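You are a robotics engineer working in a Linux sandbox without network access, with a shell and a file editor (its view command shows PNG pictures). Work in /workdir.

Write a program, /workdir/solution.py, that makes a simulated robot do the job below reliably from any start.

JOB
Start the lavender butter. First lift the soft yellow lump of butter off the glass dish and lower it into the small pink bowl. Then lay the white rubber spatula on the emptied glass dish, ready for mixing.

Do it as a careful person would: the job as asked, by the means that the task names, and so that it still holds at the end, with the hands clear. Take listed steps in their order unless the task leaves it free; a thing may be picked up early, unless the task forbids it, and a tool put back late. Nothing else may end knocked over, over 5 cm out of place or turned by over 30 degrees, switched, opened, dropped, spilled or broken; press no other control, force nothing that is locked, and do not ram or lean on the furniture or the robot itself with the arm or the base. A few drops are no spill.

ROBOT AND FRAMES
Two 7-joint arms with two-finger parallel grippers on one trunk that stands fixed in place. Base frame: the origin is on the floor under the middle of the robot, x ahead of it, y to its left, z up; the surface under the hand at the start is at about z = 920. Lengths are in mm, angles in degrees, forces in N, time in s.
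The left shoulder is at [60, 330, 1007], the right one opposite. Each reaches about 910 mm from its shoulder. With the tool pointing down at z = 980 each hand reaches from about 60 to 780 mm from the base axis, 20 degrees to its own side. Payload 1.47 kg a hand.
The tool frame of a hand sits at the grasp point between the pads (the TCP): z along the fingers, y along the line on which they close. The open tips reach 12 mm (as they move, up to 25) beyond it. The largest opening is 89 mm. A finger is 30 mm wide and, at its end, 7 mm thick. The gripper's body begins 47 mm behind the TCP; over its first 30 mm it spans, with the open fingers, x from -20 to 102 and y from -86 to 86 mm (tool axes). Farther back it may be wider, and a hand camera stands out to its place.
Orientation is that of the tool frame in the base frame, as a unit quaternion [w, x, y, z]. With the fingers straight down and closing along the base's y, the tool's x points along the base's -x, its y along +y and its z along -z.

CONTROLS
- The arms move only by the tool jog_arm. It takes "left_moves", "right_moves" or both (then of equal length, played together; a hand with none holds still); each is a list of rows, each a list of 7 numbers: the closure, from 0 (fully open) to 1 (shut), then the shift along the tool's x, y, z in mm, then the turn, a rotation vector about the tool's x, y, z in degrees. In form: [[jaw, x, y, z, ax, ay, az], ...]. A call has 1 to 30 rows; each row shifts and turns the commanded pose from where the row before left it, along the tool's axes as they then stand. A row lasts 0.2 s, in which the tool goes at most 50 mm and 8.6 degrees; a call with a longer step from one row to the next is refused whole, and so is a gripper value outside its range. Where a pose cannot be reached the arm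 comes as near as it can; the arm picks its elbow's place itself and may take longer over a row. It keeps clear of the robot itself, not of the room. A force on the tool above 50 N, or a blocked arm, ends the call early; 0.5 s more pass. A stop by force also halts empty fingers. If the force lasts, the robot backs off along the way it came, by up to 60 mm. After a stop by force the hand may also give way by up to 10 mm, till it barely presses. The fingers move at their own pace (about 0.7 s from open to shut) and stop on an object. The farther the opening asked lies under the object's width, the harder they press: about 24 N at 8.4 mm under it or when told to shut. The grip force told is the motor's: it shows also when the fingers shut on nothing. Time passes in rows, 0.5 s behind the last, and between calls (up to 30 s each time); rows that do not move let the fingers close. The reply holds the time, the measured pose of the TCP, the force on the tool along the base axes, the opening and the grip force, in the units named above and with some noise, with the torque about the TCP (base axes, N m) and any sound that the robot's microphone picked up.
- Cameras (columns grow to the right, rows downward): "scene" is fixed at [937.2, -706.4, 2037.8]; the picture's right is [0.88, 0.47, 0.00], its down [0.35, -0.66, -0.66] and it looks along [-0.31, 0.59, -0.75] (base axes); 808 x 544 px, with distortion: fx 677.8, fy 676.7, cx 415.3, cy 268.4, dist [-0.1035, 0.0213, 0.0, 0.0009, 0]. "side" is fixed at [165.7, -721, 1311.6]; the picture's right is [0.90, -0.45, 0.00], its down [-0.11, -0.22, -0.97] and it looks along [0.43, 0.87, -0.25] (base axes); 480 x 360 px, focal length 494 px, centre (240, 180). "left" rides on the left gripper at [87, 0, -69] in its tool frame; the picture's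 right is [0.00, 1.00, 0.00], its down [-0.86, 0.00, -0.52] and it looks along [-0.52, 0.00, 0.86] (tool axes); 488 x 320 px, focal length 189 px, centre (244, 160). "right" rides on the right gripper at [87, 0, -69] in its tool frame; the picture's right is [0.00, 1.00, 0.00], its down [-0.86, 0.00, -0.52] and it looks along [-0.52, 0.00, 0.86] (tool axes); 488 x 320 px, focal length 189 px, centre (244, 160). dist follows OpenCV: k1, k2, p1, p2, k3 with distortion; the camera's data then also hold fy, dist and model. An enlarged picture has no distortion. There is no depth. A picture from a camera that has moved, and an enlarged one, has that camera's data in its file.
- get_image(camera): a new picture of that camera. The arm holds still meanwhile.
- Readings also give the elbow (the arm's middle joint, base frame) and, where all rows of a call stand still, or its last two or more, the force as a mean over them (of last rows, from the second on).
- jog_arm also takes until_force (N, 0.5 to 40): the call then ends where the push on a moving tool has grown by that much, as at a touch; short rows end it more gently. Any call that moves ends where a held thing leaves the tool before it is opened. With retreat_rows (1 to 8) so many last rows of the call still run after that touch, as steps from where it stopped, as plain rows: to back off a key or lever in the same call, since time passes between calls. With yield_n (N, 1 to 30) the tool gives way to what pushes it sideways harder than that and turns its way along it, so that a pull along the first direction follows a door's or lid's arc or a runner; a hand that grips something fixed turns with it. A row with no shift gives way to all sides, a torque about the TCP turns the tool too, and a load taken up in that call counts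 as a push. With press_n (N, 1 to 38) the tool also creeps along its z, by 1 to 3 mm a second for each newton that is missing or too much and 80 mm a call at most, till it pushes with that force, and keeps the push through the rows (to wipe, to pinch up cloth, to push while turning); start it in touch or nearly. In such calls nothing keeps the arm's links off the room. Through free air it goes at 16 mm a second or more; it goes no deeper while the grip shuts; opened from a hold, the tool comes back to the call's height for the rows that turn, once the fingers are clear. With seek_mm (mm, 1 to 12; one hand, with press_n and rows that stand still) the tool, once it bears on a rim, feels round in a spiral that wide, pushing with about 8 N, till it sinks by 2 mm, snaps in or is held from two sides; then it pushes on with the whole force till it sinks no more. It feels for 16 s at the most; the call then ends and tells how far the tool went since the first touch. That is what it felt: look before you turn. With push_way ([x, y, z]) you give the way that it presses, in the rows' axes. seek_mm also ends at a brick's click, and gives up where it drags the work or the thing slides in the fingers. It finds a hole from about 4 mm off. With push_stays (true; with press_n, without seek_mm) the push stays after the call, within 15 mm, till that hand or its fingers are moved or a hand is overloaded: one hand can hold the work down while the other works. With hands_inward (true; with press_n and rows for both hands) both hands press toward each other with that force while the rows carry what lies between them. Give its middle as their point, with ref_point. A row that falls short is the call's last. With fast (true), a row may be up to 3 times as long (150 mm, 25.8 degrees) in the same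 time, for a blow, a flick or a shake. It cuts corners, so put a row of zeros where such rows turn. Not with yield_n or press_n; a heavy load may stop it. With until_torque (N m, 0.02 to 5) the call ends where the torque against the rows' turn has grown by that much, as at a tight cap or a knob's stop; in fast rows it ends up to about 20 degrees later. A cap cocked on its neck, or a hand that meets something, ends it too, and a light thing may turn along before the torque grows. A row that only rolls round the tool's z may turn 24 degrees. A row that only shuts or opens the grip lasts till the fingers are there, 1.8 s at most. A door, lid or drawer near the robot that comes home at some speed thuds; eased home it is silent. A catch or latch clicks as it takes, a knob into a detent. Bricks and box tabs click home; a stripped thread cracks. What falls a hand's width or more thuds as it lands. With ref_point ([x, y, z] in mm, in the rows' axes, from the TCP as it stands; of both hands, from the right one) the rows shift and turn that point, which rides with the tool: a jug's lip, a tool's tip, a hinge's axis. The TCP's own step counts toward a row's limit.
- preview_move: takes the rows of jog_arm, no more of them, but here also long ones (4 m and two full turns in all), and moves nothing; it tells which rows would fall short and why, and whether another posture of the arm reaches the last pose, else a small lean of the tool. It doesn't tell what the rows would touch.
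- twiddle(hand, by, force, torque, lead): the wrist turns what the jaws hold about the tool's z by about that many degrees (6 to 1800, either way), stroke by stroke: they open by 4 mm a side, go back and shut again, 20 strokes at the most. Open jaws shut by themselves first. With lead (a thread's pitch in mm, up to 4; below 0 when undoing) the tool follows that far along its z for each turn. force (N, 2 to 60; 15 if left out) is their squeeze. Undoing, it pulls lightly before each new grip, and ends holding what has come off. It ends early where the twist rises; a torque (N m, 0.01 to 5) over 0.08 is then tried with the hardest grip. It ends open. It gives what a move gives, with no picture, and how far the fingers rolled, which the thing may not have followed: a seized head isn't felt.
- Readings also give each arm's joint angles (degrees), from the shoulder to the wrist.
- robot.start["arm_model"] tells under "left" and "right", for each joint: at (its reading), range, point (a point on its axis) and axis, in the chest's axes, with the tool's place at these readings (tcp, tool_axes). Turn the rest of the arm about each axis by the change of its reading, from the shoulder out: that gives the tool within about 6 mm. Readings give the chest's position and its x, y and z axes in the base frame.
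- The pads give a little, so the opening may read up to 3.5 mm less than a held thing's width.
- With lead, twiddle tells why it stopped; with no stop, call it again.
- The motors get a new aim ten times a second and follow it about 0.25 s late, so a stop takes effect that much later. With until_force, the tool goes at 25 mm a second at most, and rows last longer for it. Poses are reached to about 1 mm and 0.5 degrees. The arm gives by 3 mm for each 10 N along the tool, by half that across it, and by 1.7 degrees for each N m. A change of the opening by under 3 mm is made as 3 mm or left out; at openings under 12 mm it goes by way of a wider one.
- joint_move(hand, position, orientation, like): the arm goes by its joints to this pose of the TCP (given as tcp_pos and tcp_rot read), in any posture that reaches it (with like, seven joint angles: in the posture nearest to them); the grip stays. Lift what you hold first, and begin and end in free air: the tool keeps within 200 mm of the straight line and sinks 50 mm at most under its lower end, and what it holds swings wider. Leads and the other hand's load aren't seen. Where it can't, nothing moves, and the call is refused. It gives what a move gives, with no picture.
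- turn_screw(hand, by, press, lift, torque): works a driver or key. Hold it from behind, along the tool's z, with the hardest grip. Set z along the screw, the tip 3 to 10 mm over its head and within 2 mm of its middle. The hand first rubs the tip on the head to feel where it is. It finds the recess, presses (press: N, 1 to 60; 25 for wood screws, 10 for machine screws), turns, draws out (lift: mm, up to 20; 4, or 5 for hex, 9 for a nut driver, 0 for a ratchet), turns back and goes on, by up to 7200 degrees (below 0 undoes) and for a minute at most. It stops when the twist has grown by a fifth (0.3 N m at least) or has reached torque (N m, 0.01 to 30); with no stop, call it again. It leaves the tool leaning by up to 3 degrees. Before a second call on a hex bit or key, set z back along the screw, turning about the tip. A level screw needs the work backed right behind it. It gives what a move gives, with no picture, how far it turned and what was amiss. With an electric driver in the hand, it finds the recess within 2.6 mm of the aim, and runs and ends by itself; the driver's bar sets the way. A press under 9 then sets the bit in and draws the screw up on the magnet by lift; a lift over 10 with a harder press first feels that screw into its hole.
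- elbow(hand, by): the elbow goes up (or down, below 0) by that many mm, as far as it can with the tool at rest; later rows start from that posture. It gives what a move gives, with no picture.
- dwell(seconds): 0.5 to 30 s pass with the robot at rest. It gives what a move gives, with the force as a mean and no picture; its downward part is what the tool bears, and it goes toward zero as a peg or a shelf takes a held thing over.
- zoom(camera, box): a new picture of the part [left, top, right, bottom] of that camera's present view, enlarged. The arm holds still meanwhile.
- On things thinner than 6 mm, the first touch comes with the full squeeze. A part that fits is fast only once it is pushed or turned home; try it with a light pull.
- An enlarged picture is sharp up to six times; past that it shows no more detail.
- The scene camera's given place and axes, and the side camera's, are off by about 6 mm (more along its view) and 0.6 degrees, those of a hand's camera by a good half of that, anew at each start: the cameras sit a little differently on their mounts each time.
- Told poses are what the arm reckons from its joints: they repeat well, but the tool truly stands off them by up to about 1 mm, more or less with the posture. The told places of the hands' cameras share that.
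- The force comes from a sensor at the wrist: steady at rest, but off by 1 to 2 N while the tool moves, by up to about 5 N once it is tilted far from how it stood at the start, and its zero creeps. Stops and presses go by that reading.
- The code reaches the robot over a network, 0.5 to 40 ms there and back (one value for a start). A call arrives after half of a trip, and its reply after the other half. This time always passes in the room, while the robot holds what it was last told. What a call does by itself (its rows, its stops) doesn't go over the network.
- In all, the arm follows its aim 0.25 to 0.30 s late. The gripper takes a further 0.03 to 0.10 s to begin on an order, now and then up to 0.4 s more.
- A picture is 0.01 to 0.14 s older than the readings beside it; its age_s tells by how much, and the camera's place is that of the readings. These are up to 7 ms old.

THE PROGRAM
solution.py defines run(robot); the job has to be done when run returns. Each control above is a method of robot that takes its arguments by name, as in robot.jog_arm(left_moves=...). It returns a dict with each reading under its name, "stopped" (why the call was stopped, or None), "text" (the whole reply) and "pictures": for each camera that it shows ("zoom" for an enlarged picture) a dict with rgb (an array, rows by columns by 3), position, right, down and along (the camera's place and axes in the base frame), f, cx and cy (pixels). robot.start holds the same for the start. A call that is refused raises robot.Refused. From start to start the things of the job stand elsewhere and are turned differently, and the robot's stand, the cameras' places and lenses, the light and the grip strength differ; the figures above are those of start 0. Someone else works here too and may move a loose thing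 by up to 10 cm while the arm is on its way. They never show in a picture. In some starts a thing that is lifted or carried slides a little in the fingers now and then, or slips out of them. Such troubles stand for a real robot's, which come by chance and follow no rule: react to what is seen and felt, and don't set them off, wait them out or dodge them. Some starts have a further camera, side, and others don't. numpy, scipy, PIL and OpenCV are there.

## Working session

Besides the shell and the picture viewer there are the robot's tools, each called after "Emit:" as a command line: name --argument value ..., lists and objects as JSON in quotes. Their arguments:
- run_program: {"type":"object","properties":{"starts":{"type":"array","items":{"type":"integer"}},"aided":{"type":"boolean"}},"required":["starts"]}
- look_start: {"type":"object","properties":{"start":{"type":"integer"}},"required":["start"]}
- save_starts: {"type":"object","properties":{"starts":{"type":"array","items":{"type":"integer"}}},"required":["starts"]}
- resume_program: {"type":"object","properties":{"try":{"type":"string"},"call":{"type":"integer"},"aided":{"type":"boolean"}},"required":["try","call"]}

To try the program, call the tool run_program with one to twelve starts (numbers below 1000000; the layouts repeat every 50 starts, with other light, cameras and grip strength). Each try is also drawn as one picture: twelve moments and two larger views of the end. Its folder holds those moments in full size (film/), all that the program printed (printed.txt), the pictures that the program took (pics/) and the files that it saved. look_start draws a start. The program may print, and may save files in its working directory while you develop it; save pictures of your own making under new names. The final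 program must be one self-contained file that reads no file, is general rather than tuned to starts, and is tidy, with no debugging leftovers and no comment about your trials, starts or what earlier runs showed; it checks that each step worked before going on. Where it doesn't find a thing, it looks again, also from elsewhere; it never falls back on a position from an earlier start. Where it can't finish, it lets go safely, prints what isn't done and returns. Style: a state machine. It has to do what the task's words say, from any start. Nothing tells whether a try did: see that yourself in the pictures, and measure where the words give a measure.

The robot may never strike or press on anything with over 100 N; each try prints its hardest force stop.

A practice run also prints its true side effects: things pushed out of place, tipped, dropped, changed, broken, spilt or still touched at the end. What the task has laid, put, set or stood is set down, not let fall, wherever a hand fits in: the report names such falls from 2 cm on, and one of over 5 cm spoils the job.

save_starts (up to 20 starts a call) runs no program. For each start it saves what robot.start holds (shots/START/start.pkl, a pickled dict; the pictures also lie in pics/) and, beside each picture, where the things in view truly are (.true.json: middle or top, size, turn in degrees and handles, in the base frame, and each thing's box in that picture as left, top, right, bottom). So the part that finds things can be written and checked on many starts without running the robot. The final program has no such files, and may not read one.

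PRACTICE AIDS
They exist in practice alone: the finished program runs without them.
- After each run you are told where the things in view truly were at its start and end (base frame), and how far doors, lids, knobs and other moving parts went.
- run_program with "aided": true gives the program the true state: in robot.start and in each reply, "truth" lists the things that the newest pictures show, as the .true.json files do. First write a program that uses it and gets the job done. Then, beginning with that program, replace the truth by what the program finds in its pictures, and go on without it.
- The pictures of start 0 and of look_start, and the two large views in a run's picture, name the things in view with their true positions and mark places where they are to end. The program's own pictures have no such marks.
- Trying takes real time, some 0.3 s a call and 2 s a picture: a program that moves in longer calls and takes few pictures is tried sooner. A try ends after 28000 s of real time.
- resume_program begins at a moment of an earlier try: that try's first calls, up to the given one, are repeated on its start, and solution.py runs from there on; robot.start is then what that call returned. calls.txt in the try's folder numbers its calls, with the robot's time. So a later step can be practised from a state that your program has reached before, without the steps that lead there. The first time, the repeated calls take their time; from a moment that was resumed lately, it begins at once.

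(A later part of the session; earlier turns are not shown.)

Emit:
run_program --starts '[400,403,405,407,410,413,415,417,419,421]'

```text
start 400: the program ran to its end; ended at 113 s after 74 calls; force stops 0; side effects: none; picture: runs/027_start400/film.png
truly, at the start (base frame, mm): butter lump middle [486.0, -76.0, 938.0]; pink bowl top [519.0, 145.0, 927.0], turned 172.0 degrees; rubber spatula middle [835.0, 11.0, 928.0], turned 1.0 degrees; glass dish middle [485.0, -74.0, 935.0], turned 76.0 degrees; small bowl middle [519.0, 145.0, 957.0], turned 172.0 degrees; teaspoon middle [375.0, 17.0, 928.0], turned -83.0 degrees; corn cob middle [478.0, 448.0, 1077.0], turned -90.0 degrees; jar cap middle [575.0, -259.0, 1032.0], turned 117.0 degrees; chicken drumstick middle [629.0, 397.0, 1066.0]; corn cob middle [554.0, 476.0, 1076.0], turned 90.0 degrees; lavender sprig middle [473.0, -262.0, 924.0], turned -176.0 degrees; grill plate middle [592.0, 478.0, 1048.0], turned 90.0 degrees; lavender jar middle [575.0, -259.0, 976.0], turned 117.0 degrees; chicken thigh middle [702.0, 391.0, 1065.0]
truly, at the end (base frame, mm): butter lump middle [532.0, 152.0, 947.0]; pink bowl top [517.0, 145.0, 927.0], turned 171.0 degrees; rubber spatula middle [480.0, -78.0, 953.0], turned 30.0 degrees; glass dish middle [485.0, -73.0, 935.0], turned 76.0 degrees; corn cob middle [478.0, 448.0, 1077.0], turned -90.0 degrees; corn cob middle [554.0, 476.0, 1076.0], turned 90.0 degrees; grill plate middle [592.0, 478.0, 1048.0], turned 90.0 degrees; chicken drumstick middle [629.0, 397.0, 1066.0]; chicken thigh middle [652.0, 568.0, 1066.0]; jar cap middle [575.0, -259.0, 1032.0], turned 117.0 degrees; dish towel middle [499.0, -354.0, 938.0], its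 own corners [[574.0, -317.0, 934.0], [573.0, -388.0, 927.0], [592.0, -387.0, 939.0], [604.0, -339.0, 926.0]], 20% lying open; electric grill middle [592.0, 478.0, 980.0], turned 90.0 degrees; chicken drumstick middle [709.0, 502.0, 1066.0]; chicken thigh middle [702.0, 391.0, 1065.0]; lavender sprig middle [473.0, -262.0, 924.0], turned -176.0 degrees; lavender jar middle [575.0, -259.0, 976.0], turned 117.0 degrees

start 403: the program ran to its end; ended at 133 s after 84 calls; force stops 0; side effects: none; picture: runs/027_start403/film.png
truly, at the start (base frame, mm): butter lump middle [536.0, -26.0, 938.0]; pink bowl top [514.0, 244.0, 927.0], turned -12.0 degrees; rubber spatula middle [798.0, 0.0, 928.0], turned 143.0 degrees; glass dish middle [535.0, -24.0, 935.0], turned 76.0 degrees; teaspoon middle [425.0, 67.0, 928.0], turned -83.0 degrees; jar cap middle [625.0, -209.0, 1032.0], turned 117.0 degrees; lavender sprig middle [523.0, -212.0, 924.0], turned -176.0 degrees; small bowl middle [514.0, 244.0, 957.0], turned -12.0 degrees; lavender jar middle [625.0, -209.0, 976.0], turned 117.0 degrees
truly, at the end (base frame, mm): butter lump middle [511.0, 249.0, 943.0]; pink bowl top [514.0, 247.0, 927.0], turned -12.0 degrees; rubber spatula middle [537.0, -23.0, 953.0], turned 140.0 degrees; glass dish middle [535.0, -24.0, 935.0], turned 76.0 degrees; corn cob middle [528.0, 498.0, 1077.0], turned -90.0 degrees; corn cob middle [604.0, 526.0, 1076.0], turned 90.0 degrees; grill plate middle [642.0, 528.0, 1048.0], turned 90.0 degrees; chicken drumstick middle [679.0, 446.0, 1066.0]; small bowl middle [514.0, 247.0, 957.0], turned -12.0 degrees; dish towel middle [549.0, -304.0, 938.0], its own corners [[624.0, -267.0, 934.0], [623.0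, -338.0, 927.0], [642.0, -337.0, 939.0], [654.0, -290.0, 926.0]], 20% lying open; chicken thigh middle [703.0, 618.0, 1066.0]; electric grill middle [642.0, 528.0, 980.0], turned 90.0 degrees; chicken thigh middle [752.0, 441.0, 1065.0]; jar cap middle [625.0, -209.0, 1032.0], turned 117.0 degrees; chicken drumstick middle [759.0, 552.0, 1066.0]

start 405: the program ran to its end; ended at 108 s after 75 calls; force stops 0; side effects: none; picture: runs/027_start405/film.png
truly, at the start (base frame, mm): butter lump middle [466.0, -10.0, 938.0]; pink bowl top [484.0, 208.0, 927.0], turned 90.0 degrees; rubber spatula middle [648.0, -110.0, 928.0], turned 118.0 degrees; glass dish middle [465.0, -8.0, 935.0], turned 84.0 degrees; small bowl middle [484.0, 208.0, 957.0], turned 90.0 degrees; teaspoon middle [325.0, 67.0, 928.0], turned -83.0 degrees; jar cap middle [525.0, -209.0, 1032.0], turned 117.0 degrees; corn cob middle [428.0, 498.0, 1077.0], turned -90.0 degrees; chicken drumstick middle [579.0, 446.0, 1066.0]; lavender sprig middle [423.0, -212.0, 924.0], turned -176.0 degrees; lavender jar middle [525.0, -209.0, 976.0], turned 117.0 degrees; corn cob middle [504.0, 526.0, 1076.0], turned 90.0 degrees; dish towel middle [449.0, -304.0, 938.0], its own corners [[524.0, -267.0, 934.0], [523.0, -338.0, 927.0], [542.0, -337.0, 939.0], [554.0, -290.0, 926.0]], 20% lying open; chicken thigh middle [652.0, 441.0, 1065.0]; grill plate middle [542.0, 528.0, 1048.0], turned 90.0 degrees
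truly, at the end (base frame, mm): butter lump middle [479.0, 210.0, 943.0]; pink bowl top [484.0, 209.0, 927.0], turned 90.0 degrees; rubber spatula middle [470.0, -7.0, 953.0], turned 140.0 degrees; glass dish middle [465.0, -8.0, 935.0], turned 84.0 degrees; corn cob middle [428.0, 498.0, 1077.0], turned -90.0 degrees; corn cob middle [504.0, 526.0, 1076.0], turned 90.0 degrees; grill plate middle [542.0, 528.0, 1048.0], turned 90.0 degrees; chicken drumstick middle [579.0, 446.0, 1066.0]; chicken thigh middle [603.0, 618.0, 1066.0]; chicken thigh middle [652.0, 441.0, 1065.0]; electric grill middle [542.0, 528.0, 980.0], turned 90.0 degrees; chicken drumstick middle [659.0, 552.0, 1066.0]; dish towel middle [449.0, -304.0, 938.0], its own corners [[524.0, -267.0, 934.0], [523.0, -338.0, 927.0], [542.0, -337.0, 939.0], [554.0, -290.0, 926.0]], 20% lying open; jar cap middle [525.0, -209.0, 1032.0], turned 117.0 degrees; large mug middle [626.0, -360.0, 982.0], turned -54.0 degrees; small bowl middle [484.0, 209.0, 957.0], turned 90.0 degrees

start 407: the program ran to its end; ended at 111 s after 76 calls; force stops 0; side effects: none; picture: runs/027_start407/film.png
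truly, at the start (base frame, mm): butter lump middle [503.0, -85.0, 938.0]; pink bowl top [534.0, 158.0, 927.0], turned 90.0 degrees; rubber spatula middle [677.0, -100.0, 928.0], turned -63.0 degrees; glass dish middle [504.0, -87.0, 935.0], turned -87.0 degrees; teaspoon middle [375.0, 17.0, 928.0], turned -83.0 degrees; small bowl middle [534.0, 158.0, 957.0], turned 90.0 degrees; corn cob middle [478.0, 448.0, 1077.0], turned -90.0 degrees; chicken drumstick middle [629.0, 397.0, 1066.0]; corn cob middle [554.0, 476.0, 1076.0], turned 90.0 degrees; jar cap middle [575.0, -259.0, 1032.0], turned 117.0 degrees; grill plate middle [592.0, 478.0, 1048.0], turned 90.0 degrees; lavender sprig middle [473.0, -262.0, 924.0], turned -176.0 degrees; chicken thigh middle [702.0, 391.0, 1065.0]
truly, at the end (base frame, mm): butter lump middle [530.0, 154.0, 944.0]; pink bowl top [533.0, 156.0, 927.0], turned 88.0 degrees; rubber spatula middle [501.0, -83.0, 953.0], turned -50.0 degrees; glass dish middle [504.0, -87.0, 935.0], turned -87.0 degrees; corn cob middle [478.0, 448.0, 1077.0], turned -90.0 degrees; corn cob middle [554.0, 476.0, 1076.0], turned 90.0 degrees; grill plate middle [592.0, 478.0, 1048.0], turned 90.0 degrees; chicken drumstick middle [629.0, 397.0, 1066.0]; chicken thigh middle [652.0, 568.0, 1066.0]; jar cap middle [575.0, -259.0, 1032.0], turned 117.0 degrees; dish towel middle [499.0, -354.0, 938.0], its own corners [[574.0, -317.0, 934.0], [573.0, -388.0, 927.0], [592.0, -387.0, 939.0], [604.0, -339.0, 926.0]], 20% lying open; electric grill middle [592.0, 478.0, 980.0], turned 90.0 degrees; chicken drumstick middle [709.0, 502.0, 1066.0]; chicken thigh middle [702.0, 391.0, 1065.0]; lavender sprig middle [473.0, -262.0, 924.0], turned -176.0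 degrees; lavender jar middle [575.0, -259.0, 976.0], turned 117.0 degrees

start 410: the program ran to its end; ended at 107 s after 73 calls; force stops 0; side effects: none; picture: runs/027_start410/film.png
truly, at the start (base frame, mm): butter lump middle [486.0, -76.0, 938.0]; pink bowl top [525.0, 199.0, 927.0], turned 88.0 degrees; rubber spatula middle [798.0, -33.0, 928.0], turned -170.0 degrees; glass dish middle [485.0, -74.0, 935.0], turned 76.0 degrees; corn cob middle [478.0, 448.0, 1077.0], turned -90.0 degrees; small bowl middle [525.0, 199.0, 957.0], turned 88.0 degrees; teaspoon middle [375.0, 17.0, 928.0], turned -83.0 degrees; corn cob middle [554.0, 476.0, 1076.0], turned 90.0 degrees; jar cap middle [575.0, -259.0, 1032.0], turned 117.0 degrees; chicken drumstick middle [629.0, 396.0, 1066.0]; lavender sprig middle [473.0, -262.0, 924.0], turned -176.0 degrees; grill plate middle [592.0, 478.0, 1048.0], turned 90.0 degrees; lavender jar middle [575.0, -259.0, 976.0], turned 117.0 degrees
truly, at the end (base frame, mm): butter lump middle [521.0, 195.0, 943.0]; pink bowl top [524.0, 197.0, 927.0], turned 87.0 degrees; rubber spatula middle [484.0, -71.0, 953.0], turned -150.0 degrees; glass dish middle [485.0, -74.0, 935.0], turned 76.0 degrees; corn cob middle [478.0, 448.0, 1077.0], turned -90.0 degrees; corn cob middle [554.0, 476.0, 1076.0], turned 90.0 degrees; grill plate middle [592.0, 478.0, 1048.0], turned 90.0 degrees; chicken drumstick middle [629.0, 396.0, 1066.0]; chicken thigh middle [653.0, 568.0, 1066.0]; jar cap middle [575.0, -259.0, 1032.0], turned 117.0 degrees; dish towel middle [499.0, -354.0, 938.0], its own corners [[574.0, -317.0, 934.0], [573.0, -388.0, 927.0], [592.0, -387.0, 939.0], [604.0, -340.0, 926.0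]], 20% lying open; electric grill middle [592.0, 478.0, 980.0], turned 90.0 degrees; chicken drumstick middle [709.0, 502.0, 1066.0]; chicken thigh middle [702.0, 391.0, 1065.0]; lavender sprig middle [473.0, -262.0, 924.0], turned -176.0 degrees; lavender jar middle [575.0, -259.0, 976.0], turned 117.0 degrees

start 413: the program ran to its end; ended at 108 s after 72 calls; force stops 0; side effects: none; picture: runs/027_start413/film.png
truly, at the start (base frame, mm): butter lump middle [486.0, -76.0, 938.0]; pink bowl top [501.0, 179.0, 927.0], turned 75.0 degrees; rubber spatula middle [796.0, 102.0, 928.0], turned 21.0 degrees; glass dish middle [485.0, -74.0, 935.0], turned 76.0 degrees; teaspoon middle [375.0, 17.0, 928.0], turned -83.0 degrees; jar cap middle [575.0, -259.0, 1032.0], turned 117.0 degrees; lavender sprig middle [473.0, -262.0, 924.0], turned -176.0 degrees; small bowl middle [501.0, 179.0, 957.0], turned 75.0 degrees; lavender jar middle [575.0, -259.0, 976.0], turned 117.0 degrees; corn cob middle [478.0, 448.0, 1077.0], turned -90.0 degrees
truly, at the end (base frame, mm): butter lump middle [499.0, 179.0, 942.0]; pink bowl top [501.0, 179.0, 927.0], turned 75.0 degrees; rubber spatula middle [479.0, -69.0, 953.0], turned -41.0 degrees; glass dish middle [485.0, -74.0, 935.0], turned 76.0 degrees; corn cob middle [478.0, 448.0, 1077.0], turned -90.0 degrees; corn cob middle [554.0, 476.0, 1076.0], turned 90.0 degrees; grill plate middle [592.0, 478.0, 1048.0], turned 90.0 degrees; chicken drumstick middle [629.0, 397.0, 1066.0]; chicken thigh middle [652.0, 568.0, 1066.0]; jar cap middle [575.0, -259.0, 1032.0], turned 117.0 degrees; dish towel middle [499.0, -354.0, 938.0], its own corners [[574.0, -317.0, 934.0], [573.0,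 -388.0, 927.0], [592.0, -387.0, 939.0], [604.0, -339.0, 926.0]], 20% lying open; electric grill middle [592.0, 478.0, 980.0], turned 90.0 degrees; chicken drumstick middle [709.0, 502.0, 1066.0]; chicken thigh middle [702.0, 391.0, 1065.0]; lavender sprig middle [473.0, -262.0, 924.0], turned -176.0 degrees; lavender jar middle [575.0, -259.0, 976.0], turned 117.0 degrees

start 415: the program ran to its end; ended at 118 s after 75 calls; force stops 0; side effects: none; picture: runs/027_start415/film.png
truly, at the start (base frame, mm): butter lump middle [536.0, -26.0, 938.0]; pink bowl top [584.0, 208.0, 927.0], turned 90.0 degrees; rubber spatula middle [861.0, 62.0, 928.0], turned 119.0 degrees; glass dish middle [535.0, -24.0, 935.0], turned 76.0 degrees; jar cap middle [625.0, -209.0, 1032.0], turned 117.0 degrees; lavender sprig middle [523.0, -212.0, 924.0], turned -176.0 degrees; teaspoon middle [425.0, 67.0, 928.0], turned -83.0 degrees; lavender jar middle [625.0, -209.0, 976.0], turned 117.0 degrees; dish towel middle [549.0, -304.0, 938.0], its own corners [[624.0, -267.0, 934.0], [623.0, -338.0, 927.0], [642.0, -337.0, 939.0], [654.0, -290.0, 926.0]], 20% lying open; small bowl middle [584.0, 208.0, 957.0], turned 90.0 degrees
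truly, at the end (base frame, mm): butter lump middle [584.0, 210.0, 943.0]; pink bowl top [585.0, 207.0, 927.0], turned 89.0 degrees; rubber spatula middle [532.0, -21.0, 954.0], turned 141.0 degrees; glass dish middle [535.0, -24.0, 935.0], turned 76.0 degrees; corn cob middle [528.0, 498.0, 1077.0], turned -90.0 degrees; corn cob middle [604.0, 526.0, 1076.0], turned 90.0 degrees; grill plate middle [642.0, 528.0, 1048.0], turned 90.0 degrees; chicken drumstick middle [679.0, 446.0, 1066.0]; dish towel middle [549.0, -304.0, 938.0], its own corners [[624.0, -267.0, 934.0], [623.0, -338.0, 927.0], [642.0, -337.0, 939.0], [654.0, -290.0, 926.0]], 20% lying open; chicken thigh middle [703.0, 618.0, 1066.0]; electric grill middle [642.0, 528.0, 980.0], turned 90.0 degrees; jar cap middle [625.0, -209.0, 1032.0], turned 117.0 degrees; chicken thigh middle [752.0, 441.0, 1065.0]; chicken drumstick middle [759.0, 552.0, 1066.0]

start 417: the program ran to its end; ended at 114 s after 74 calls; force stops 0; side effects: none; picture: runs/027_start417/film.png
truly, at the start (base frame, mm): butter lump middle [436.0, -26.0, 938.0]; pink bowl top [480.0, 186.0, 927.0], turned 176.0 degrees; rubber spatula middle [793.0, 91.0, 928.0], turned 66.0 degrees; glass dish middle [435.0, -24.0, 935.0], turned 76.0 degrees; jar cap middle [525.0, -209.0, 1032.0], turned 117.0 degrees; lavender sprig middle [423.0, -212.0, 924.0], turned -176.0 degrees; teaspoon middle [325.0, 67.0, 928.0], turned -83.0 degrees; lavender jar middle [525.0, -209.0, 976.0], turned 117.0 degrees; small bowl middle [480.0, 186.0, 957.0], turned 176.0 degrees; dish towel middle [449.0, -304.0, 938.0], its own corners [[524.0, -267.0, 934.0], [523.0, -338.0, 927.0], [542.0, -337.0, 939.0], [554.0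, -289.0, 926.0]], 20% lying open; corn cob middle [428.0, 498.0, 1077.0], turned -90.0 degrees
truly, at the end (base frame, mm): butter lump middle [480.0, 190.0, 943.0]; pink bowl top [480.0, 187.0, 927.0], turned 176.0 degrees; rubber spatula middle [423.0, -17.0, 953.0], turned -41.0 degrees; glass dish middle [435.0, -24.0, 935.0], turned 76.0 degrees; corn cob middle [428.0, 498.0, 1077.0], turned -90.0 degrees; corn cob middle [504.0, 526.0, 1076.0], turned 90.0 degrees; grill plate middle [542.0, 528.0, 1048.0], turned 90.0 degrees; chicken drumstick middle [579.0, 447.0, 1066.0]; chicken thigh middle [602.0, 618.0, 1066.0]; chicken thigh middle [652.0, 441.0, 1065.0]; electric grill middle [542.0, 528.0, 980.0], turned 90.0 degrees; chicken drumstick middle [659.0, 552.0, 1066.0]; dish towel middle [449.0, -304.0, 938.0], its own corners [[524.0, -267.0, 934.0], [523.0, -338.0, 927.0], [542.0, -337.0, 939.0], [554.0, -289.0, 926.0]], 20% lying open; jar cap middle [525.0, -209.0, 1032.0], turned 117.0 degrees; large mug middle [626.0, -360.0, 982.0], turned -54.0 degrees; lavender jar middle [525.0, -209.0, 976.0], turned 117.0 degrees

start 419: the program ran to its end; ended at 108 s after 73 calls; force stops 0; side effects: none; picture: runs/027_start419/film.png
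truly, at the start (base frame, mm): butter lump middle [486.0, -76.0, 938.0]; pink bowl top [510.0, 167.0, 927.0], turned -29.0 degrees; rubber spatula middle [771.0, 168.0, 928.0], turned -178.0 degrees; glass dish middle [485.0, -74.0, 935.0], turned 76.0 degrees; jar cap middle [575.0, -259.0, 1032.0], turned 117.0 degrees; lavender sprig middle [473.0, -262.0, 924.0], turned -176.0 degrees; corn cob middle [478.0, 448.0, 1077.0], turned -90.0 degrees; lavender jar middle [575.0, -259.0, 976.0], turned 117.0 degrees; small bowl middle [510.0, 167.0, 957.0], turned -29.0 degrees; teaspoon middle [375.0, 17.0, 928.0], turned -83.0 degrees; dish towel middle [499.0, -354.0, 938.0], its own corners [[574.0, -317.0, 934.0], [573.0, -388.0, 927.0], [592.0, -387.0, 939.0], [604.0, -339.0, 926.0]], 20% lying open; corn cob middle [554.0, 476.0, 1076.0], turned 90.0 degrees; chicken drumstick middle [629.0, 397.0, 1066.0]; grill plate middle [592.0, 478.0, 1048.0], turned 90.0 degrees
truly, at the end (base frame, mm): butter lump middle [505.0, 184.0, 945.0]; rubber spatula middle [486.0, -73.0, 953.0], turned 140.0 degrees; glass dish middle [485.0, -74.0, 935.0], turned 76.0 degrees; corn cob middle [478.0, 448.0, 1077.0], turned -90.0 degrees; corn cob middle [554.0, 476.0, 1076.0], turned 90.0 degrees; grill plate middle [592.0, 478.0, 1048.0], turned 90.0 degrees; chicken drumstick middle [629.0, 397.0, 1066.0]; chicken thigh middle [652.0, 568.0, 1066.0]; jar cap middle [575.0, -259.0, 1032.0], turned 117.0 degrees; dish towel middle [499.0, -354.0, 938.0], its own corners [[574.0, -317.0, 934.0], [573.0, -388.0, 927.0], [592.0, -387.0, 939.0], [604.0, -339.0, 926.0]], 20% lying open; electric grill middle [592.0, 478.0, 980.0], turned 90.0 degrees; chicken drumstick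 middle [709.0, 502.0, 1066.0]; chicken thigh middle [702.0, 391.0, 1065.0]; lavender sprig middle [473.0, -262.0, 924.0], turned -176.0 degrees; lavender jar middle [575.0, -259.0, 976.0], turned 117.0 degrees; large mug middle [676.0, -410.0, 982.0], turned -54.0 degrees
truly, parts that move: grill dial turns from 0 (shut) to 230 (open) degrees: 0 at the start, 0 to 0 on the way, 0 at the end

start 421: the program ran to its end; ended at 113 s after 73 calls; force stops 0; side effects: none; picture: runs/027_start421/film.png
truly, at the start (base frame, mm): butter lump middle [486.0, -26.0, 938.0]; pink bowl top [534.0, 208.0, 927.0], turned 90.0 degrees; rubber spatula middle [660.0, -9.0, 928.0], turned 92.0 degrees; glass dish middle [485.0, -24.0, 935.0], turned 76.0 degrees; jar cap middle [575.0, -209.0, 1032.0], turned 117.0 degrees; teaspoon middle [375.0, 67.0, 928.0], turned -83.0 degrees; lavender sprig middle [473.0, -212.0, 924.0], turned -176.0 degrees; lavender jar middle [575.0, -209.0, 976.0], turned 117.0 degrees; small bowl middle [534.0, 208.0, 957.0], turned 90.0 degrees; dish towel middle [499.0, -304.0, 938.0], its own corners [[574.0, -267.0, 934.0], [573.0, -338.0, 927.0], [592.0, -337.0, 939.0], [604.0, -289.0, 926.0]], 20% lying open
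truly, at the end (base frame, mm): butter lump middle [538.0, 199.0, 947.0]; pink bowl top [534.0, 209.0, 927.0], turned 90.0 degrees; rubber spatula middle [483.0, -27.0, 953.0], turned 80.0 degrees; glass dish middle [485.0, -24.0, 935.0], turned 76.0 degrees; corn cob middle [478.0, 498.0, 1077.0], turned -90.0 degrees; corn cob middle [554.0, 526.0, 1076.0], turned 90.0 degrees; grill plate middle [592.0, 528.0, 1048.0], turned 90.0 degrees; chicken drumstick middle [629.0, 447.0, 1066.0]; chicken thigh middle [652.0, 618.0, 1066.0]; electric grill middle [592.0, 528.0, 980.0], turned 90.0 degrees; chicken thigh middle [702.0, 441.0, 1065.0]; dish towel middle [499.0, -304.0, 938.0], its own corners [[574.0, -267.0, 934.0], [573.0, -338.0, 927.0], [592.0, -337.0, 939.0], [604.0, -289.0, 926.0]], 20% lying open; chicken drumstick middle [709.0, 552.0, 1066.0]; jar cap middle [575.0, -209.0, 1032.0], turned 117.0 degrees; large mug middle [676.0, -360.0, 982.0], turned -54.0 degrees; lavender sprig middle [473.0, -212.0, 924.0], turned -176.0 degrees
```

```bash
cd /workdir; for d in runs/027_*; do echo "$d: $(cat $d/printed.txt | tr '\n' '|')"; done
```

```text
runs/027_start400: 
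runs/027_start403: 
runs/027_start405: 
runs/027_start407: 
runs/027_start410: 
runs/027_start413: 
runs/027_start415: 
runs/027_start417: 
runs/027_start419: 
runs/027_start421: 
```

View /workdir/runs/027_start419/film.png

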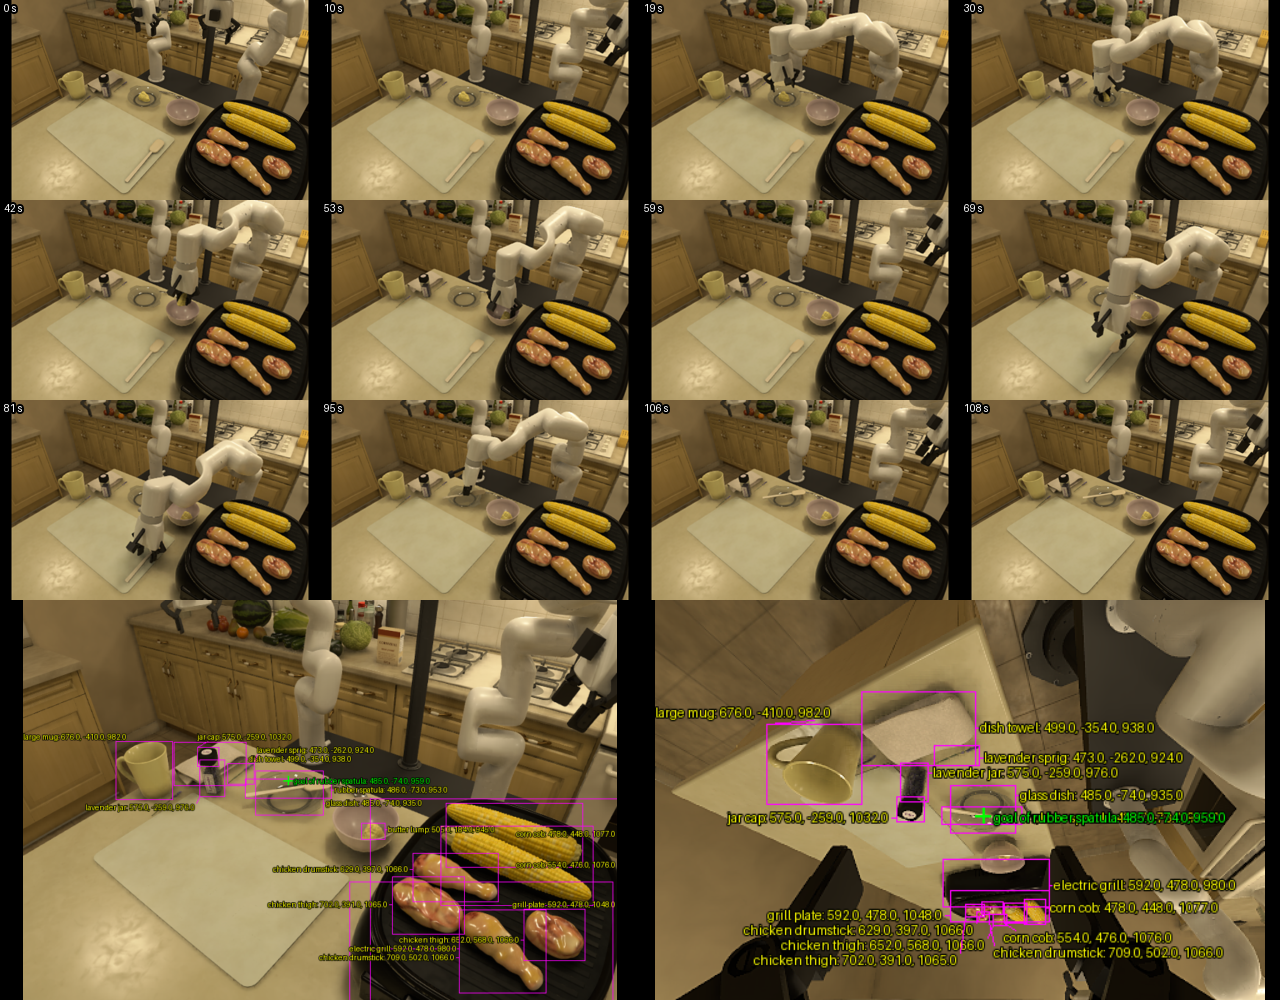

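Emit:
run_program --starts '[30,31,32,33,34,35,36,37,38,39]'

```text
start 30: the program ran to its end; ended at 146 s after 88 calls; force stops 0; side effects: none; picture: runs/028_start30/film.png
truly, at the start (base frame, mm): butter lump middle [536.0, -76.0, 938.0]; pink bowl top [485.0, 181.0, 927.0], turned -2.0 degrees; rubber spatula middle [879.0, -20.0, 928.0], turned 125.0 degrees; glass dish middle [535.0, -74.0, 935.0], turned 76.0 degrees; jar cap middle [625.0, -259.0, 1032.0], turned 117.0 degrees; lavender sprig middle [523.0, -262.0, 924.0], turned -176.0 degrees; teaspoon middle [425.0, 17.0, 928.0], turned -83.0 degrees; lavender jar middle [625.0, -259.0, 976.0], turned 117.0 degrees; dish towel middle [549.0, -354.0, 938.0], its own corners [[624.0, -317.0, 934.0], [623.0, -388.0, 927.0], [642.0, -387.0, 939.0], [654.0, -340.0, 926.0]], 20% lying open; small bowl middle [485.0, 181.0, 957.0], turned -2.0 degrees
truly, at the end (base frame, mm): butter lump middle [491.0, 168.0, 947.0]; pink bowl top [486.0, 181.0, 927.0], turned -3.0 degrees; rubber spatula middle [534.0, -76.0, 953.0], turned 139.0 degrees; glass dish middle [535.0, -74.0, 935.0], turned 76.0 degrees; corn cob middle [528.0, 448.0, 1077.0], turned -90.0 degrees; corn cob middle [604.0, 476.0, 1076.0], turned 90.0 degrees; grill plate middle [642.0, 478.0, 1048.0], turned 90.0 degrees; chicken drumstick middle [679.0, 396.0, 1066.0]; dish towel middle [549.0, -354.0, 938.0], its own corners [[624.0, -317.0, 934.0], [623.0, -388.0, 927.0], [642.0, -387.0, 939.0], [654.0, -340.0, 926.0]], 20% lying open; chicken thigh middle [703.0, 568.0, 1066.0]; jar cap middle [625.0, -259.0, 1032.0], turned 117.0 degrees; electric grill middle [642.0, 478.0, 980.0], turned 90.0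 degrees; lavender sprig middle [523.0, -262.0, 924.0], turned -176.0 degrees; chicken drumstick middle [759.0, 502.0, 1066.0]; chicken thigh middle [752.0, 391.0, 1065.0]

start 31: the program ran to its end; ended at 114 s after 79 calls; force stops 0; side effects: none; picture: runs/028_start31/film.png
truly, at the start (base frame, mm): butter lump middle [536.0, -126.0, 938.0]; pink bowl top [584.0, 108.0, 927.0], turned 90.0 degrees; rubber spatula middle [781.0, -31.0, 928.0], turned -37.0 degrees; glass dish middle [535.0, -124.0, 935.0], turned 76.0 degrees; teaspoon middle [425.0, -33.0, 928.0], turned -83.0 degrees; jar cap middle [625.0, -309.0, 1032.0], turned 117.0 degrees; lavender sprig middle [523.0, -312.0, 924.0], turned -176.0 degrees; small bowl middle [584.0, 108.0, 957.0], turned 90.0 degrees; corn cob middle [528.0, 398.0, 1077.0], turned -90.0 degrees; lavender jar middle [625.0, -309.0, 976.0], turned 117.0 degrees; dish towel middle [549.0, -404.0, 938.0], its own corners [[624.0, -367.0, 934.0], [623.0, -438.0, 927.0], [642.0, -437.0, 939.0], [654.0, -390.0, 926.0]], 20% lying open
truly, at the end (base frame, mm): butter lump middle [595.0, 108.0, 945.0]; pink bowl top [585.0, 107.0, 927.0], turned 89.0 degrees; rubber spatula middle [524.0, -119.0, 953.0], turned 20.0 degrees; glass dish middle [535.0, -124.0, 935.0], turned 76.0 degrees; corn cob middle [528.0, 398.0, 1077.0], turned -90.0 degrees; corn cob middle [604.0, 426.0, 1076.0], turned 90.0 degrees; grill plate middle [642.0, 428.0, 1048.0], turned 90.0 degrees; jar cap middle [625.0, -309.0, 1032.0], turned 117.0 degrees; dish towel middle [549.0, -404.0, 938.0], its own corners [[624.0, -367.0, 934.0], [623.0, -438.0, 927.0], [642.0, -437.0, 939.0], [654.0, -390.0, 926.0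]], 20% lying open; chicken thigh middle [703.0, 518.0, 1066.0]; chicken drumstick middle [679.0, 346.0, 1066.0]; lavender sprig middle [523.0, -312.0, 924.0], turned -176.0 degrees; electric grill middle [642.0, 428.0, 980.0], turned 90.0 degrees; lavender jar middle [625.0, -309.0, 976.0], turned 117.0 degrees; chicken drumstick middle [759.0, 452.0, 1066.0]

start 32: the program ran to its end; ended at 111 s after 74 calls; force stops 0; side effects: none; picture: runs/028_start32/film.png
truly, at the start (base frame, mm): butter lump middle [486.0, -76.0, 938.0]; pink bowl top [498.0, 193.0, 927.0], turned 88.0 degrees; rubber spatula middle [728.0, 103.0, 928.0], turned 43.0 degrees; glass dish middle [485.0, -74.0, 935.0], turned 76.0 degrees; small bowl middle [498.0, 193.0, 957.0], turned 88.0 degrees; corn cob middle [478.0, 448.0, 1077.0], turned -90.0 degrees; teaspoon middle [375.0, 17.0, 928.0], turned -83.0 degrees; corn cob middle [554.0, 476.0, 1076.0], turned 90.0 degrees; chicken drumstick middle [629.0, 397.0, 1066.0]; jar cap middle [575.0, -259.0, 1032.0], turned 117.0 degrees; grill plate middle [592.0, 478.0, 1048.0], turned 90.0 degrees; lavender sprig middle [473.0, -262.0, 924.0], turned -176.0 degrees; chicken thigh middle [702.0, 391.0, 1065.0]; lavender jar middle [575.0, -259.0, 976.0], turned 117.0 degrees
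truly, at the end (base frame, mm): butter lump middle [499.0, 198.0, 943.0]; pink bowl top [498.0, 193.0, 927.0], turned 88.0 degrees; rubber spatula middle [480.0, -69.0, 953.0], turned -40.0 degrees; glass dish middle [485.0, -74.0, 935.0], turned 76.0 degrees; corn cob middle [478.0, 448.0, 1077.0], turned -90.0 degrees; corn cob middle [554.0, 476.0, 1076.0], turned 90.0 degrees; grill plate middle [592.0, 478.0, 1048.0], turned 90.0 degrees; chicken drumstick middle [629.0, 397.0, 1066.0]; chicken thigh middle [652.0, 568.0, 1066.0]; jar cap middle [575.0, -259.0, 1032.0], turned 117.0 degrees; dish towel middle [499.0, -354.0, 938.0], its own corners [[574.0, -317.0, 934.0], [573.0, -388.0, 927.0], [592.0, -387.0, 939.0], [604.0, -339.0, 926.0]], 20% lying open; electric grill middle [592.0, 478.0, 980.0], turned 90.0 degrees; chicken drumstick middle [709.0, 502.0, 1066.0]; chicken thigh middle [702.0, 391.0, 1065.0]; lavender sprig middle [473.0, -262.0, 924.0], turned -176.0 degrees; lavender jar middle [575.0, -259.0, 976.0], turned 117.0 degrees

start 33: the program ran to its end; ended at 145 s after 84 calls; force stops 0; side effects: none; picture: runs/028_start33/film.png
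truly, at the start (base frame, mm): butter lump middle [517.0, -78.0, 938.0]; pink bowl top [475.0, 200.0, 927.0], turned -6.0 degrees; rubber spatula middle [778.0, -1.0, 928.0], turned 63.0 degrees; glass dish middle [516.0, -76.0, 935.0], turned 84.0 degrees; small bowl middle [475.0, 200.0, 957.0], turned -6.0 degrees; teaspoon middle [375.0, 17.0, 928.0], turned -83.0 degrees; corn cob middle [478.0, 448.0, 1077.0], turned -90.0 degrees; jar cap middle [575.0, -259.0, 1032.0], turned 117.0 degrees; lavender sprig middle [473.0, -262.0, 924.0], turned -176.0 degrees; corn cob middle [554.0, 476.0, 1076.0], turned 90.0 degrees; chicken drumstick middle [629.0, 397.0, 1066.0]; lavender jar middle [575.0, -259.0, 976.0], turned 117.0 degrees; grill plate middle [592.0, 478.0, 1048.0], turned 90.0 degrees; dish towel middle [499.0, -354.0, 938.0], its own corners [[574.0, -317.0, 934.0], [573.0, -388.0, 927.0], [592.0, -387.0, 939.0], [604.0, -339.0, 926.0]], 20% lying open
truly, at the end (base frame, mm): butter lump middle [461.0, 192.0, 945.0]; pink bowl top [474.0, 202.0, 927.0], turned -7.0 degrees; rubber spatula middle [507.0, -74.0, 953.0], turned 29.0 degrees; glass dish middle [516.0, -76.0, 935.0], turned 84.0 degrees; corn cob middle [478.0, 448.0, 1077.0], turned -90.0 degrees; corn cob middle [554.0, 476.0, 1076.0], turned 90.0 degrees; grill plate middle [592.0, 478.0, 1048.0], turned 90.0 degrees; chicken drumstick middle [629.0, 397.0, 1066.0]; chicken thigh middle [652.0, 568.0, 1066.0]; jar cap middle [575.0, -259.0, 1032.0], turned 117.0 degrees; dish towel middle [499.0, -354.0, 938.0], its own corners [[574.0, -317.0, 934.0], [573.0, -388.0, 927.0], [592.0, -387.0, 939.0], [604.0, -339.0, 926.0]], 20% lying open; electric grill middle [592.0, 478.0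, 980.0], turned 90.0 degrees; chicken drumstick middle [709.0, 502.0, 1066.0]; chicken thigh middle [702.0, 391.0, 1065.0]; lavender sprig middle [473.0, -262.0, 924.0], turned -176.0 degrees; lavender jar middle [575.0, -259.0, 976.0], turned 117.0 degrees

start 34: the program ran to its end; ended at 173 s after 102 calls; force stops 0; side effects: none; picture: runs/028_start34/film.png
truly, at the start (base frame, mm): butter lump middle [486.0, -26.0, 938.0]; pink bowl top [534.0, 208.0, 927.0], turned 90.0 degrees; rubber spatula middle [796.0, -36.0, 928.0], turned -48.0 degrees; glass dish middle [485.0, -24.0, 935.0], turned 76.0 degrees; jar cap middle [575.0, -209.0, 1032.0], turned 117.0 degrees; lavender sprig middle [473.0, -212.0, 924.0], turned -176.0 degrees; teaspoon middle [375.0, 67.0, 928.0], turned -83.0 degrees; lavender jar middle [575.0, -209.0, 976.0], turned 117.0 degrees; small bowl middle [534.0, 208.0, 957.0], turned 90.0 degrees; dish towel middle [499.0, -304.0, 938.0], its own corners [[574.0, -267.0, 934.0], [573.0, -338.0, 927.0], [592.0, -337.0, 939.0], [604.0, -290.0, 926.0]], 20% lying open; corn cob middle [478.0, 498.0, 1077.0], turned -90.0 degrees; chicken drumstick middle [629.0, 446.0, 1066.0]; corn cob middle [554.0, 526.0, 1076.0], turned 90.0 degrees; lavender sprig middle [683.0, -275.0, 924.0], turned -170.0 degrees; large mug middle [676.0, -360.0, 982.0], turned -54.0 degrees
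truly, at the end (base frame, mm): butter lump middle [543.0, 210.0, 944.0]; pink bowl top [535.0, 208.0, 927.0], turned 90.0 degrees; rubber spatula middle [481.0, -21.0, 953.0], turned -40.0 degrees; glass dish middle [485.0, -24.0, 935.0], turned 76.0 degrees; corn cob middle [478.0, 498.0, 1077.0], turned -90.0 degrees; corn cob middle [554.0, 526.0, 1076.0], turned 90.0 degrees; grill plate middle [592.0, 528.0, 1048.0], turned 90.0 degrees; chicken drumstick middle [629.0, 446.0, 1066.0]; chicken thigh middle [653.0, 618.0, 1066.0]; electric grill middle [592.0, 528.0, 980.0], turned 90.0 degrees; chicken thigh middle [702.0, 441.0, 1065.0]; dish towel middle [499.0, -304.0, 938.0], its own corners [[574.0, -267.0, 934.0], [573.0, -338.0, 927.0], [592.0, -337.0, 939.0], [604.0, -290.0, 926.0]], 20% lying open; chicken drumstick middle [709.0, 552.0, 1066.0]; jar cap middle [575.0, -209.0, 1032.0], turned 117.0 degrees; large mug middle [676.0, -360.0, 982.0], turned -54.0 degrees; lavender sprig middle [473.0, -212.0, 924.0], turned -176.0 degrees
TAKE_SPATULA: the fingers closed on no spatula

start 35: the program ran to its end; ended at 127 s after 85 calls; force stops 0; side effects: none; picture: runs/028_start35/film.png
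truly, at the start (base frame, mm): butter lump middle [486.0, -76.0, 938.0]; pink bowl top [502.0, 170.0, 927.0], turned 162.0 degrees; rubber spatula middle [767.0, -67.0, 928.0], turned -134.0 degrees; glass dish middle [485.0, -74.0, 935.0], turned 76.0 degrees; jar cap middle [575.0, -259.0, 1032.0], turned 117.0 degrees; small bowl middle [502.0, 170.0, 957.0], turned 162.0 degrees; teaspoon middle [375.0, 17.0, 928.0], turned -83.0 degrees; lavender sprig middle [473.0, -262.0, 924.0], turned -176.0 degrees; lavender jar middle [575.0, -259.0, 976.0], turned 117.0 degrees; corn cob middle [478.0, 448.0, 1077.0], turned -90.0 degrees; dish towel middle [499.0, -354.0, 938.0], its own corners [[574.0, -317.0, 934.0], [573.0, -388.0, 927.0], [592.0, -387.0, 939.0], [604.0, -339.0, 926.0]], 20% lying open; chicken drumstick middle [629.0, 397.0, 1066.0]; corn cob middle [554.0, 476.0, 1076.0], turned 90.0 degrees
truly, at the end (base frame, mm): butter lump middle [498.0, 165.0, 943.0]; pink bowl top [500.0, 168.0, 927.0], turned 163.0 degrees; rubber spatula middle [490.0, -72.0, 953.0], turned -150.0 degrees; glass dish middle [485.0, -74.0, 935.0], turned 76.0 degrees; corn cob middle [478.0, 448.0, 1077.0], turned -90.0 degrees; corn cob middle [554.0, 476.0, 1076.0], turned 90.0 degrees; grill plate middle [592.0, 478.0, 1048.0], turned 90.0 degrees; chicken drumstick middle [629.0, 397.0, 1066.0]; chicken thigh middle [652.0, 568.0, 1066.0]; jar cap middle [575.0, -259.0, 1032.0], turned 117.0 degrees; dish towel middle [499.0, -354.0, 938.0], its own corners [[574.0, -317.0, 934.0], [573.0, -388.0, 927.0], [592.0, -387.0, 939.0], [604.0, -339.0, 926.0]], 20% lying open; electric grill middle [592.0, 478.0, 980.0], turned 90.0 degrees; chicken drumstick middle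 [709.0, 502.0, 1066.0]; chicken thigh middle [702.0, 391.0, 1065.0]; lavender sprig middle [473.0, -262.0, 924.0], turned -176.0 degrees; lavender jar middle [575.0, -259.0, 976.0], turned 117.0 degrees

start 36: the program ran to its end; ended at 119 s after 75 calls; force stops 0; side effects: none; picture: runs/028_start36/film.png
truly, at the start (base frame, mm): butter lump middle [486.0, -76.0, 938.0]; pink bowl top [534.0, 158.0, 927.0], turned 90.0 degrees; rubber spatula middle [745.0, 52.0, 928.0], turned 132.0 degrees; glass dish middle [485.0, -74.0, 935.0], turned 76.0 degrees; jar cap middle [575.0, -259.0, 1032.0], turned 117.0 degrees; teaspoon middle [375.0, 17.0, 928.0], turned -83.0 degrees; small bowl middle [534.0, 158.0, 957.0], turned 90.0 degrees; lavender sprig middle [473.0, -262.0, 924.0], turned -176.0 degrees; lavender jar middle [575.0, -259.0, 976.0], turned 117.0 degrees; corn cob middle [478.0, 448.0, 1077.0], turned -90.0 degrees; dish towel middle [499.0, -354.0, 938.0], its own corners [[574.0, -317.0, 934.0], [573.0, -388.0, 927.0], [592.0, -387.0, 939.0], [604.0, -340.0, 926.0]], 20% lying open; chicken drumstick middle [629.0, 396.0, 1066.0]; corn cob middle [554.0, 476.0, 1076.0], turned 90.0 degrees; grill plate middle [592.0, 478.0, 1048.0], turned 90.0 degrees; chicken thigh middle [702.0, 391.0, 1065.0]
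truly, at the end (base frame, mm): butter lump middle [530.0, 153.0, 943.0]; pink bowl top [535.0, 159.0, 927.0], turned 90.0 degrees; rubber spatula middle [488.0, -75.0, 953.0], turned 132.0 degrees; glass dish middle [485.0, -74.0, 935.0], turned 76.0 degrees; corn cob middle [478.0, 448.0, 1077.0], turned -90.0 degrees; corn cob middle [554.0, 476.0, 1076.0], turned 90.0 degrees; grill plate middle [592.0, 478.0, 1048.0], turned 90.0 degrees; chicken drumstick middle [629.0, 396.0, 1066.0]; chicken thigh middle [653.0, 568.0, 1066.0]; jar cap middle [575.0, -259.0, 1032.0], turned 117.0 degrees; dish towel middle [499.0, -354.0, 938.0], its own corners [[574.0, -317.0, 934.0], [573.0, -388.0, 927.0], [592.0, -387.0, 939.0], [604.0, -340.0, 926.0]], 20% lying open; electric grill middle [592.0, 478.0, 980.0], turned 90.0 degrees; chicken drumstick middle [709.0, 502.0, 1066.0]; chicken thigh middle [702.0, 391.0, 1065.0]; lavender sprig middle [473.0, -262.0, 924.0], turned -176.0 degrees; lavender jar middle [575.0, -259.0, 976.0], turned 117.0 degrees

start 37: the program ran to its end; ended at 181 s after 113 calls; force stops 0; side effects: none; picture: runs/028_start37/film.png
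truly, at the start (base frame, mm): butter lump middle [486.0, -76.0, 938.0]; pink bowl top [465.0, 194.0, 927.0], turned -96.0 degrees; rubber spatula middle [737.0, -144.0, 928.0], turned 46.0 degrees; glass dish middle [485.0, -74.0, 935.0], turned 76.0 degrees; jar cap middle [575.0, -259.0, 1032.0], turned 117.0 degrees; teaspoon middle [375.0, 17.0, 928.0], turned -83.0 degrees; lavender sprig middle [473.0, -262.0, 924.0], turned -176.0 degrees; lavender jar middle [575.0, -259.0, 976.0], turned 117.0 degrees; small bowl middle [465.0, 194.0, 957.0], turned -96.0 degrees; dish towel middle [499.0, -354.0, 938.0], its own corners [[574.0, -317.0, 934.0], [573.0, -388.0, 927.0], [592.0, -387.0, 939.0], [604.0, -339.0, 926.0]], 20% lying open; corn cob middle [478.0, 448.0, 1077.0], turned -90.0 degrees
truly, at the end (base frame, mm): butter lump middle [476.0, 184.0, 946.0]; pink bowl top [466.0, 191.0, 927.0], turned -98.0 degrees; rubber spatula middle [485.0, -69.0, 953.0], turned 30.0 degrees; glass dish middle [485.0, -74.0, 935.0], turned 76.0 degrees; corn cob middle [478.0, 448.0, 1077.0], turned -90.0 degrees; corn cob middle [554.0, 476.0, 1076.0], turned 90.0 degrees; grill plate middle [592.0, 478.0, 1048.0], turned 90.0 degrees; chicken drumstick middle [629.0, 397.0, 1066.0]; chicken thigh middle [652.0, 568.0, 1066.0]; jar cap middle [575.0, -259.0, 1032.0], turned 117.0 degrees; dish towel middle [499.0, -354.0, 938.0], its own corners [[574.0, -317.0, 934.0], [573.0, -388.0, 927.0], [592.0, -387.0, 939.0], [604.0, -339.0, 926.0]], 20% lying open; electric grill middle [592.0, 478.0, 980.0], turned 90.0 degrees; chicken drumstick middle [709.0, 502.0, 1066.0]; chicken thigh middle [702.0, 391.0, 1065.0]; lavender sprig middle [473.0, -262.0, 924.0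], turned -176.0 degrees; lavender jar middle [575.0, -259.0, 976.0], turned 117.0 degrees
TAKE_SPATULA: the spatula has slid in the fingers

start 38: the program ran to its end; ended at 146 s after 88 calls; force stops 0; side effects: none; picture: runs/028_start38/film.png
truly, at the start (base frame, mm): butter lump middle [513.0, 3.0, 938.0]; pink bowl top [534.0, 208.0, 927.0], turned 90.0 degrees; rubber spatula middle [870.0, 112.0, 928.0], turned 80.0 degrees; glass dish middle [514.0, 1.0, 935.0], turned -93.0 degrees; teaspoon middle [375.0, 67.0, 928.0], turned -83.0 degrees; small bowl middle [534.0, 208.0, 957.0], turned 90.0 degrees; jar cap middle [575.0, -209.0, 1032.0], turned 117.0 degrees; corn cob middle [478.0, 498.0, 1077.0], turned -90.0 degrees; lavender sprig middle [473.0, -212.0, 924.0], turned -176.0 degrees; lavender jar middle [575.0, -209.0, 976.0], turned 117.0 degrees; corn cob middle [554.0, 526.0, 1076.0], turned 90.0 degrees; chicken drumstick middle [629.0, 446.0, 1066.0]; dish towel middle [499.0, -304.0, 938.0], its own corners [[574.0, -267.0, 934.0], [573.0, -338.0, 927.0], [592.0, -337.0, 939.0], [604.0, -290.0, 926.0]], 20% lying open
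truly, at the end (base frame, mm): butter lump middle [564.0, 207.0, 950.0]; rubber spatula middle [512.0, 3.0, 953.0], turned -40.0 degrees; glass dish middle [515.0, 0.0, 935.0], turned -93.0 degrees; corn cob middle [478.0, 498.0, 1077.0], turned -90.0 degrees; corn cob middle [554.0, 526.0, 1076.0], turned 90.0 degrees; grill plate middle [592.0, 528.0, 1048.0], turned 90.0 degrees; chicken drumstick middle [629.0, 446.0, 1066.0]; chicken thigh middle [653.0, 618.0, 1066.0]; electric grill middle [592.0, 528.0, 980.0], turned 90.0 degrees; chicken thigh middle [702.0, 441.0, 1065.0]; dish towel middle [499.0, -304.0, 938.0], its own corners [[574.0, -267.0, 934.0], [573.0, -338.0, 927.0], [592.0, -337.0, 939.0], [604.0, -290.0, 926.0]], 20% lying open; chicken drumstick middle [709.0, 552.0, 1066.0]; jar cap middle [575.0, -209.0, 1032.0], turned 117.0 degrees; large mug middle [676.0, -360.0, 982.0], turned -54.0 degrees; lavender sprig middle [473.0, -212.0, 924.0], turned -176.0 degrees; small bowl middle [536.0, 208.0, 957.0], turned 91.0 degrees

start 39: the program ran to its end; ended at 121 s after 75 calls; force stops 0; side effects: none; picture: runs/028_start39/film.png
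truly, at the start (base frame, mm): butter lump middle [436.0, -26.0, 938.0]; pink bowl top [451.0, 209.0, 927.0], turned 176.0 degrees; rubber spatula middle [763.0, 57.0, 928.0], turned 120.0 degrees; glass dish middle [435.0, -24.0, 935.0], turned 76.0 degrees; small bowl middle [451.0, 209.0, 957.0], turned 176.0 degrees; teaspoon middle [325.0, 67.0, 928.0], turned -83.0 degrees; jar cap middle [525.0, -209.0, 1032.0], turned 117.0 degrees; corn cob middle [428.0, 498.0, 1077.0], turned -90.0 degrees; chicken drumstick middle [579.0, 446.0, 1066.0]; lavender sprig middle [423.0, -212.0, 924.0], turned -176.0 degrees; lavender jar middle [525.0, -209.0, 976.0], turned 117.0 degrees; corn cob middle [504.0, 526.0, 1076.0], turned 90.0 degrees; dish towel middle [449.0, -304.0, 938.0], its own corners [[524.0, -267.0, 934.0], [523.0, -338.0, 927.0], [542.0, -337.0, 939.0], [554.0, -290.0, 926.0]], 20% lying open; chicken thigh middle [652.0, 441.0, 1065.0]; grill plate middle [542.0, 528.0, 1048.0], turned 90.0 degrees
truly, at the end (base frame, mm): butter lump middle [444.0, 207.0, 943.0]; pink bowl top [449.0, 209.0, 927.0], turned 177.0 degrees; rubber spatula middle [433.0, -24.0, 953.0], turned 139.0 degrees; glass dish middle [435.0, -24.0, 935.0], turned 76.0 degrees; corn cob middle [428.0, 498.0, 1077.0], turned -90.0 degrees; corn cob middle [504.0, 526.0, 1076.0], turned 90.0 degrees; grill plate middle [542.0, 528.0, 1048.0], turned 90.0 degrees; chicken drumstick middle [579.0, 446.0, 1066.0]; chicken thigh middle [603.0, 618.0, 1066.0]; chicken thigh middle [652.0, 441.0, 1065.0]; electric grill middle [542.0, 528.0, 980.0], turned 90.0 degrees; chicken drumstick middle [659.0, 552.0, 1066.0]; dish towel middle [449.0, -304.0, 938.0], its own corners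 [[524.0, -267.0, 934.0], [523.0, -338.0, 927.0], [542.0, -337.0, 939.0], [554.0, -290.0, 926.0]], 20% lying open; jar cap middle [525.0, -209.0, 1032.0], turned 117.0 degrees; large mug middle [626.0, -360.0, 982.0], turned -54.0 degrees; small bowl middle [449.0, 209.0, 957.0], turned 177.0 degrees
```

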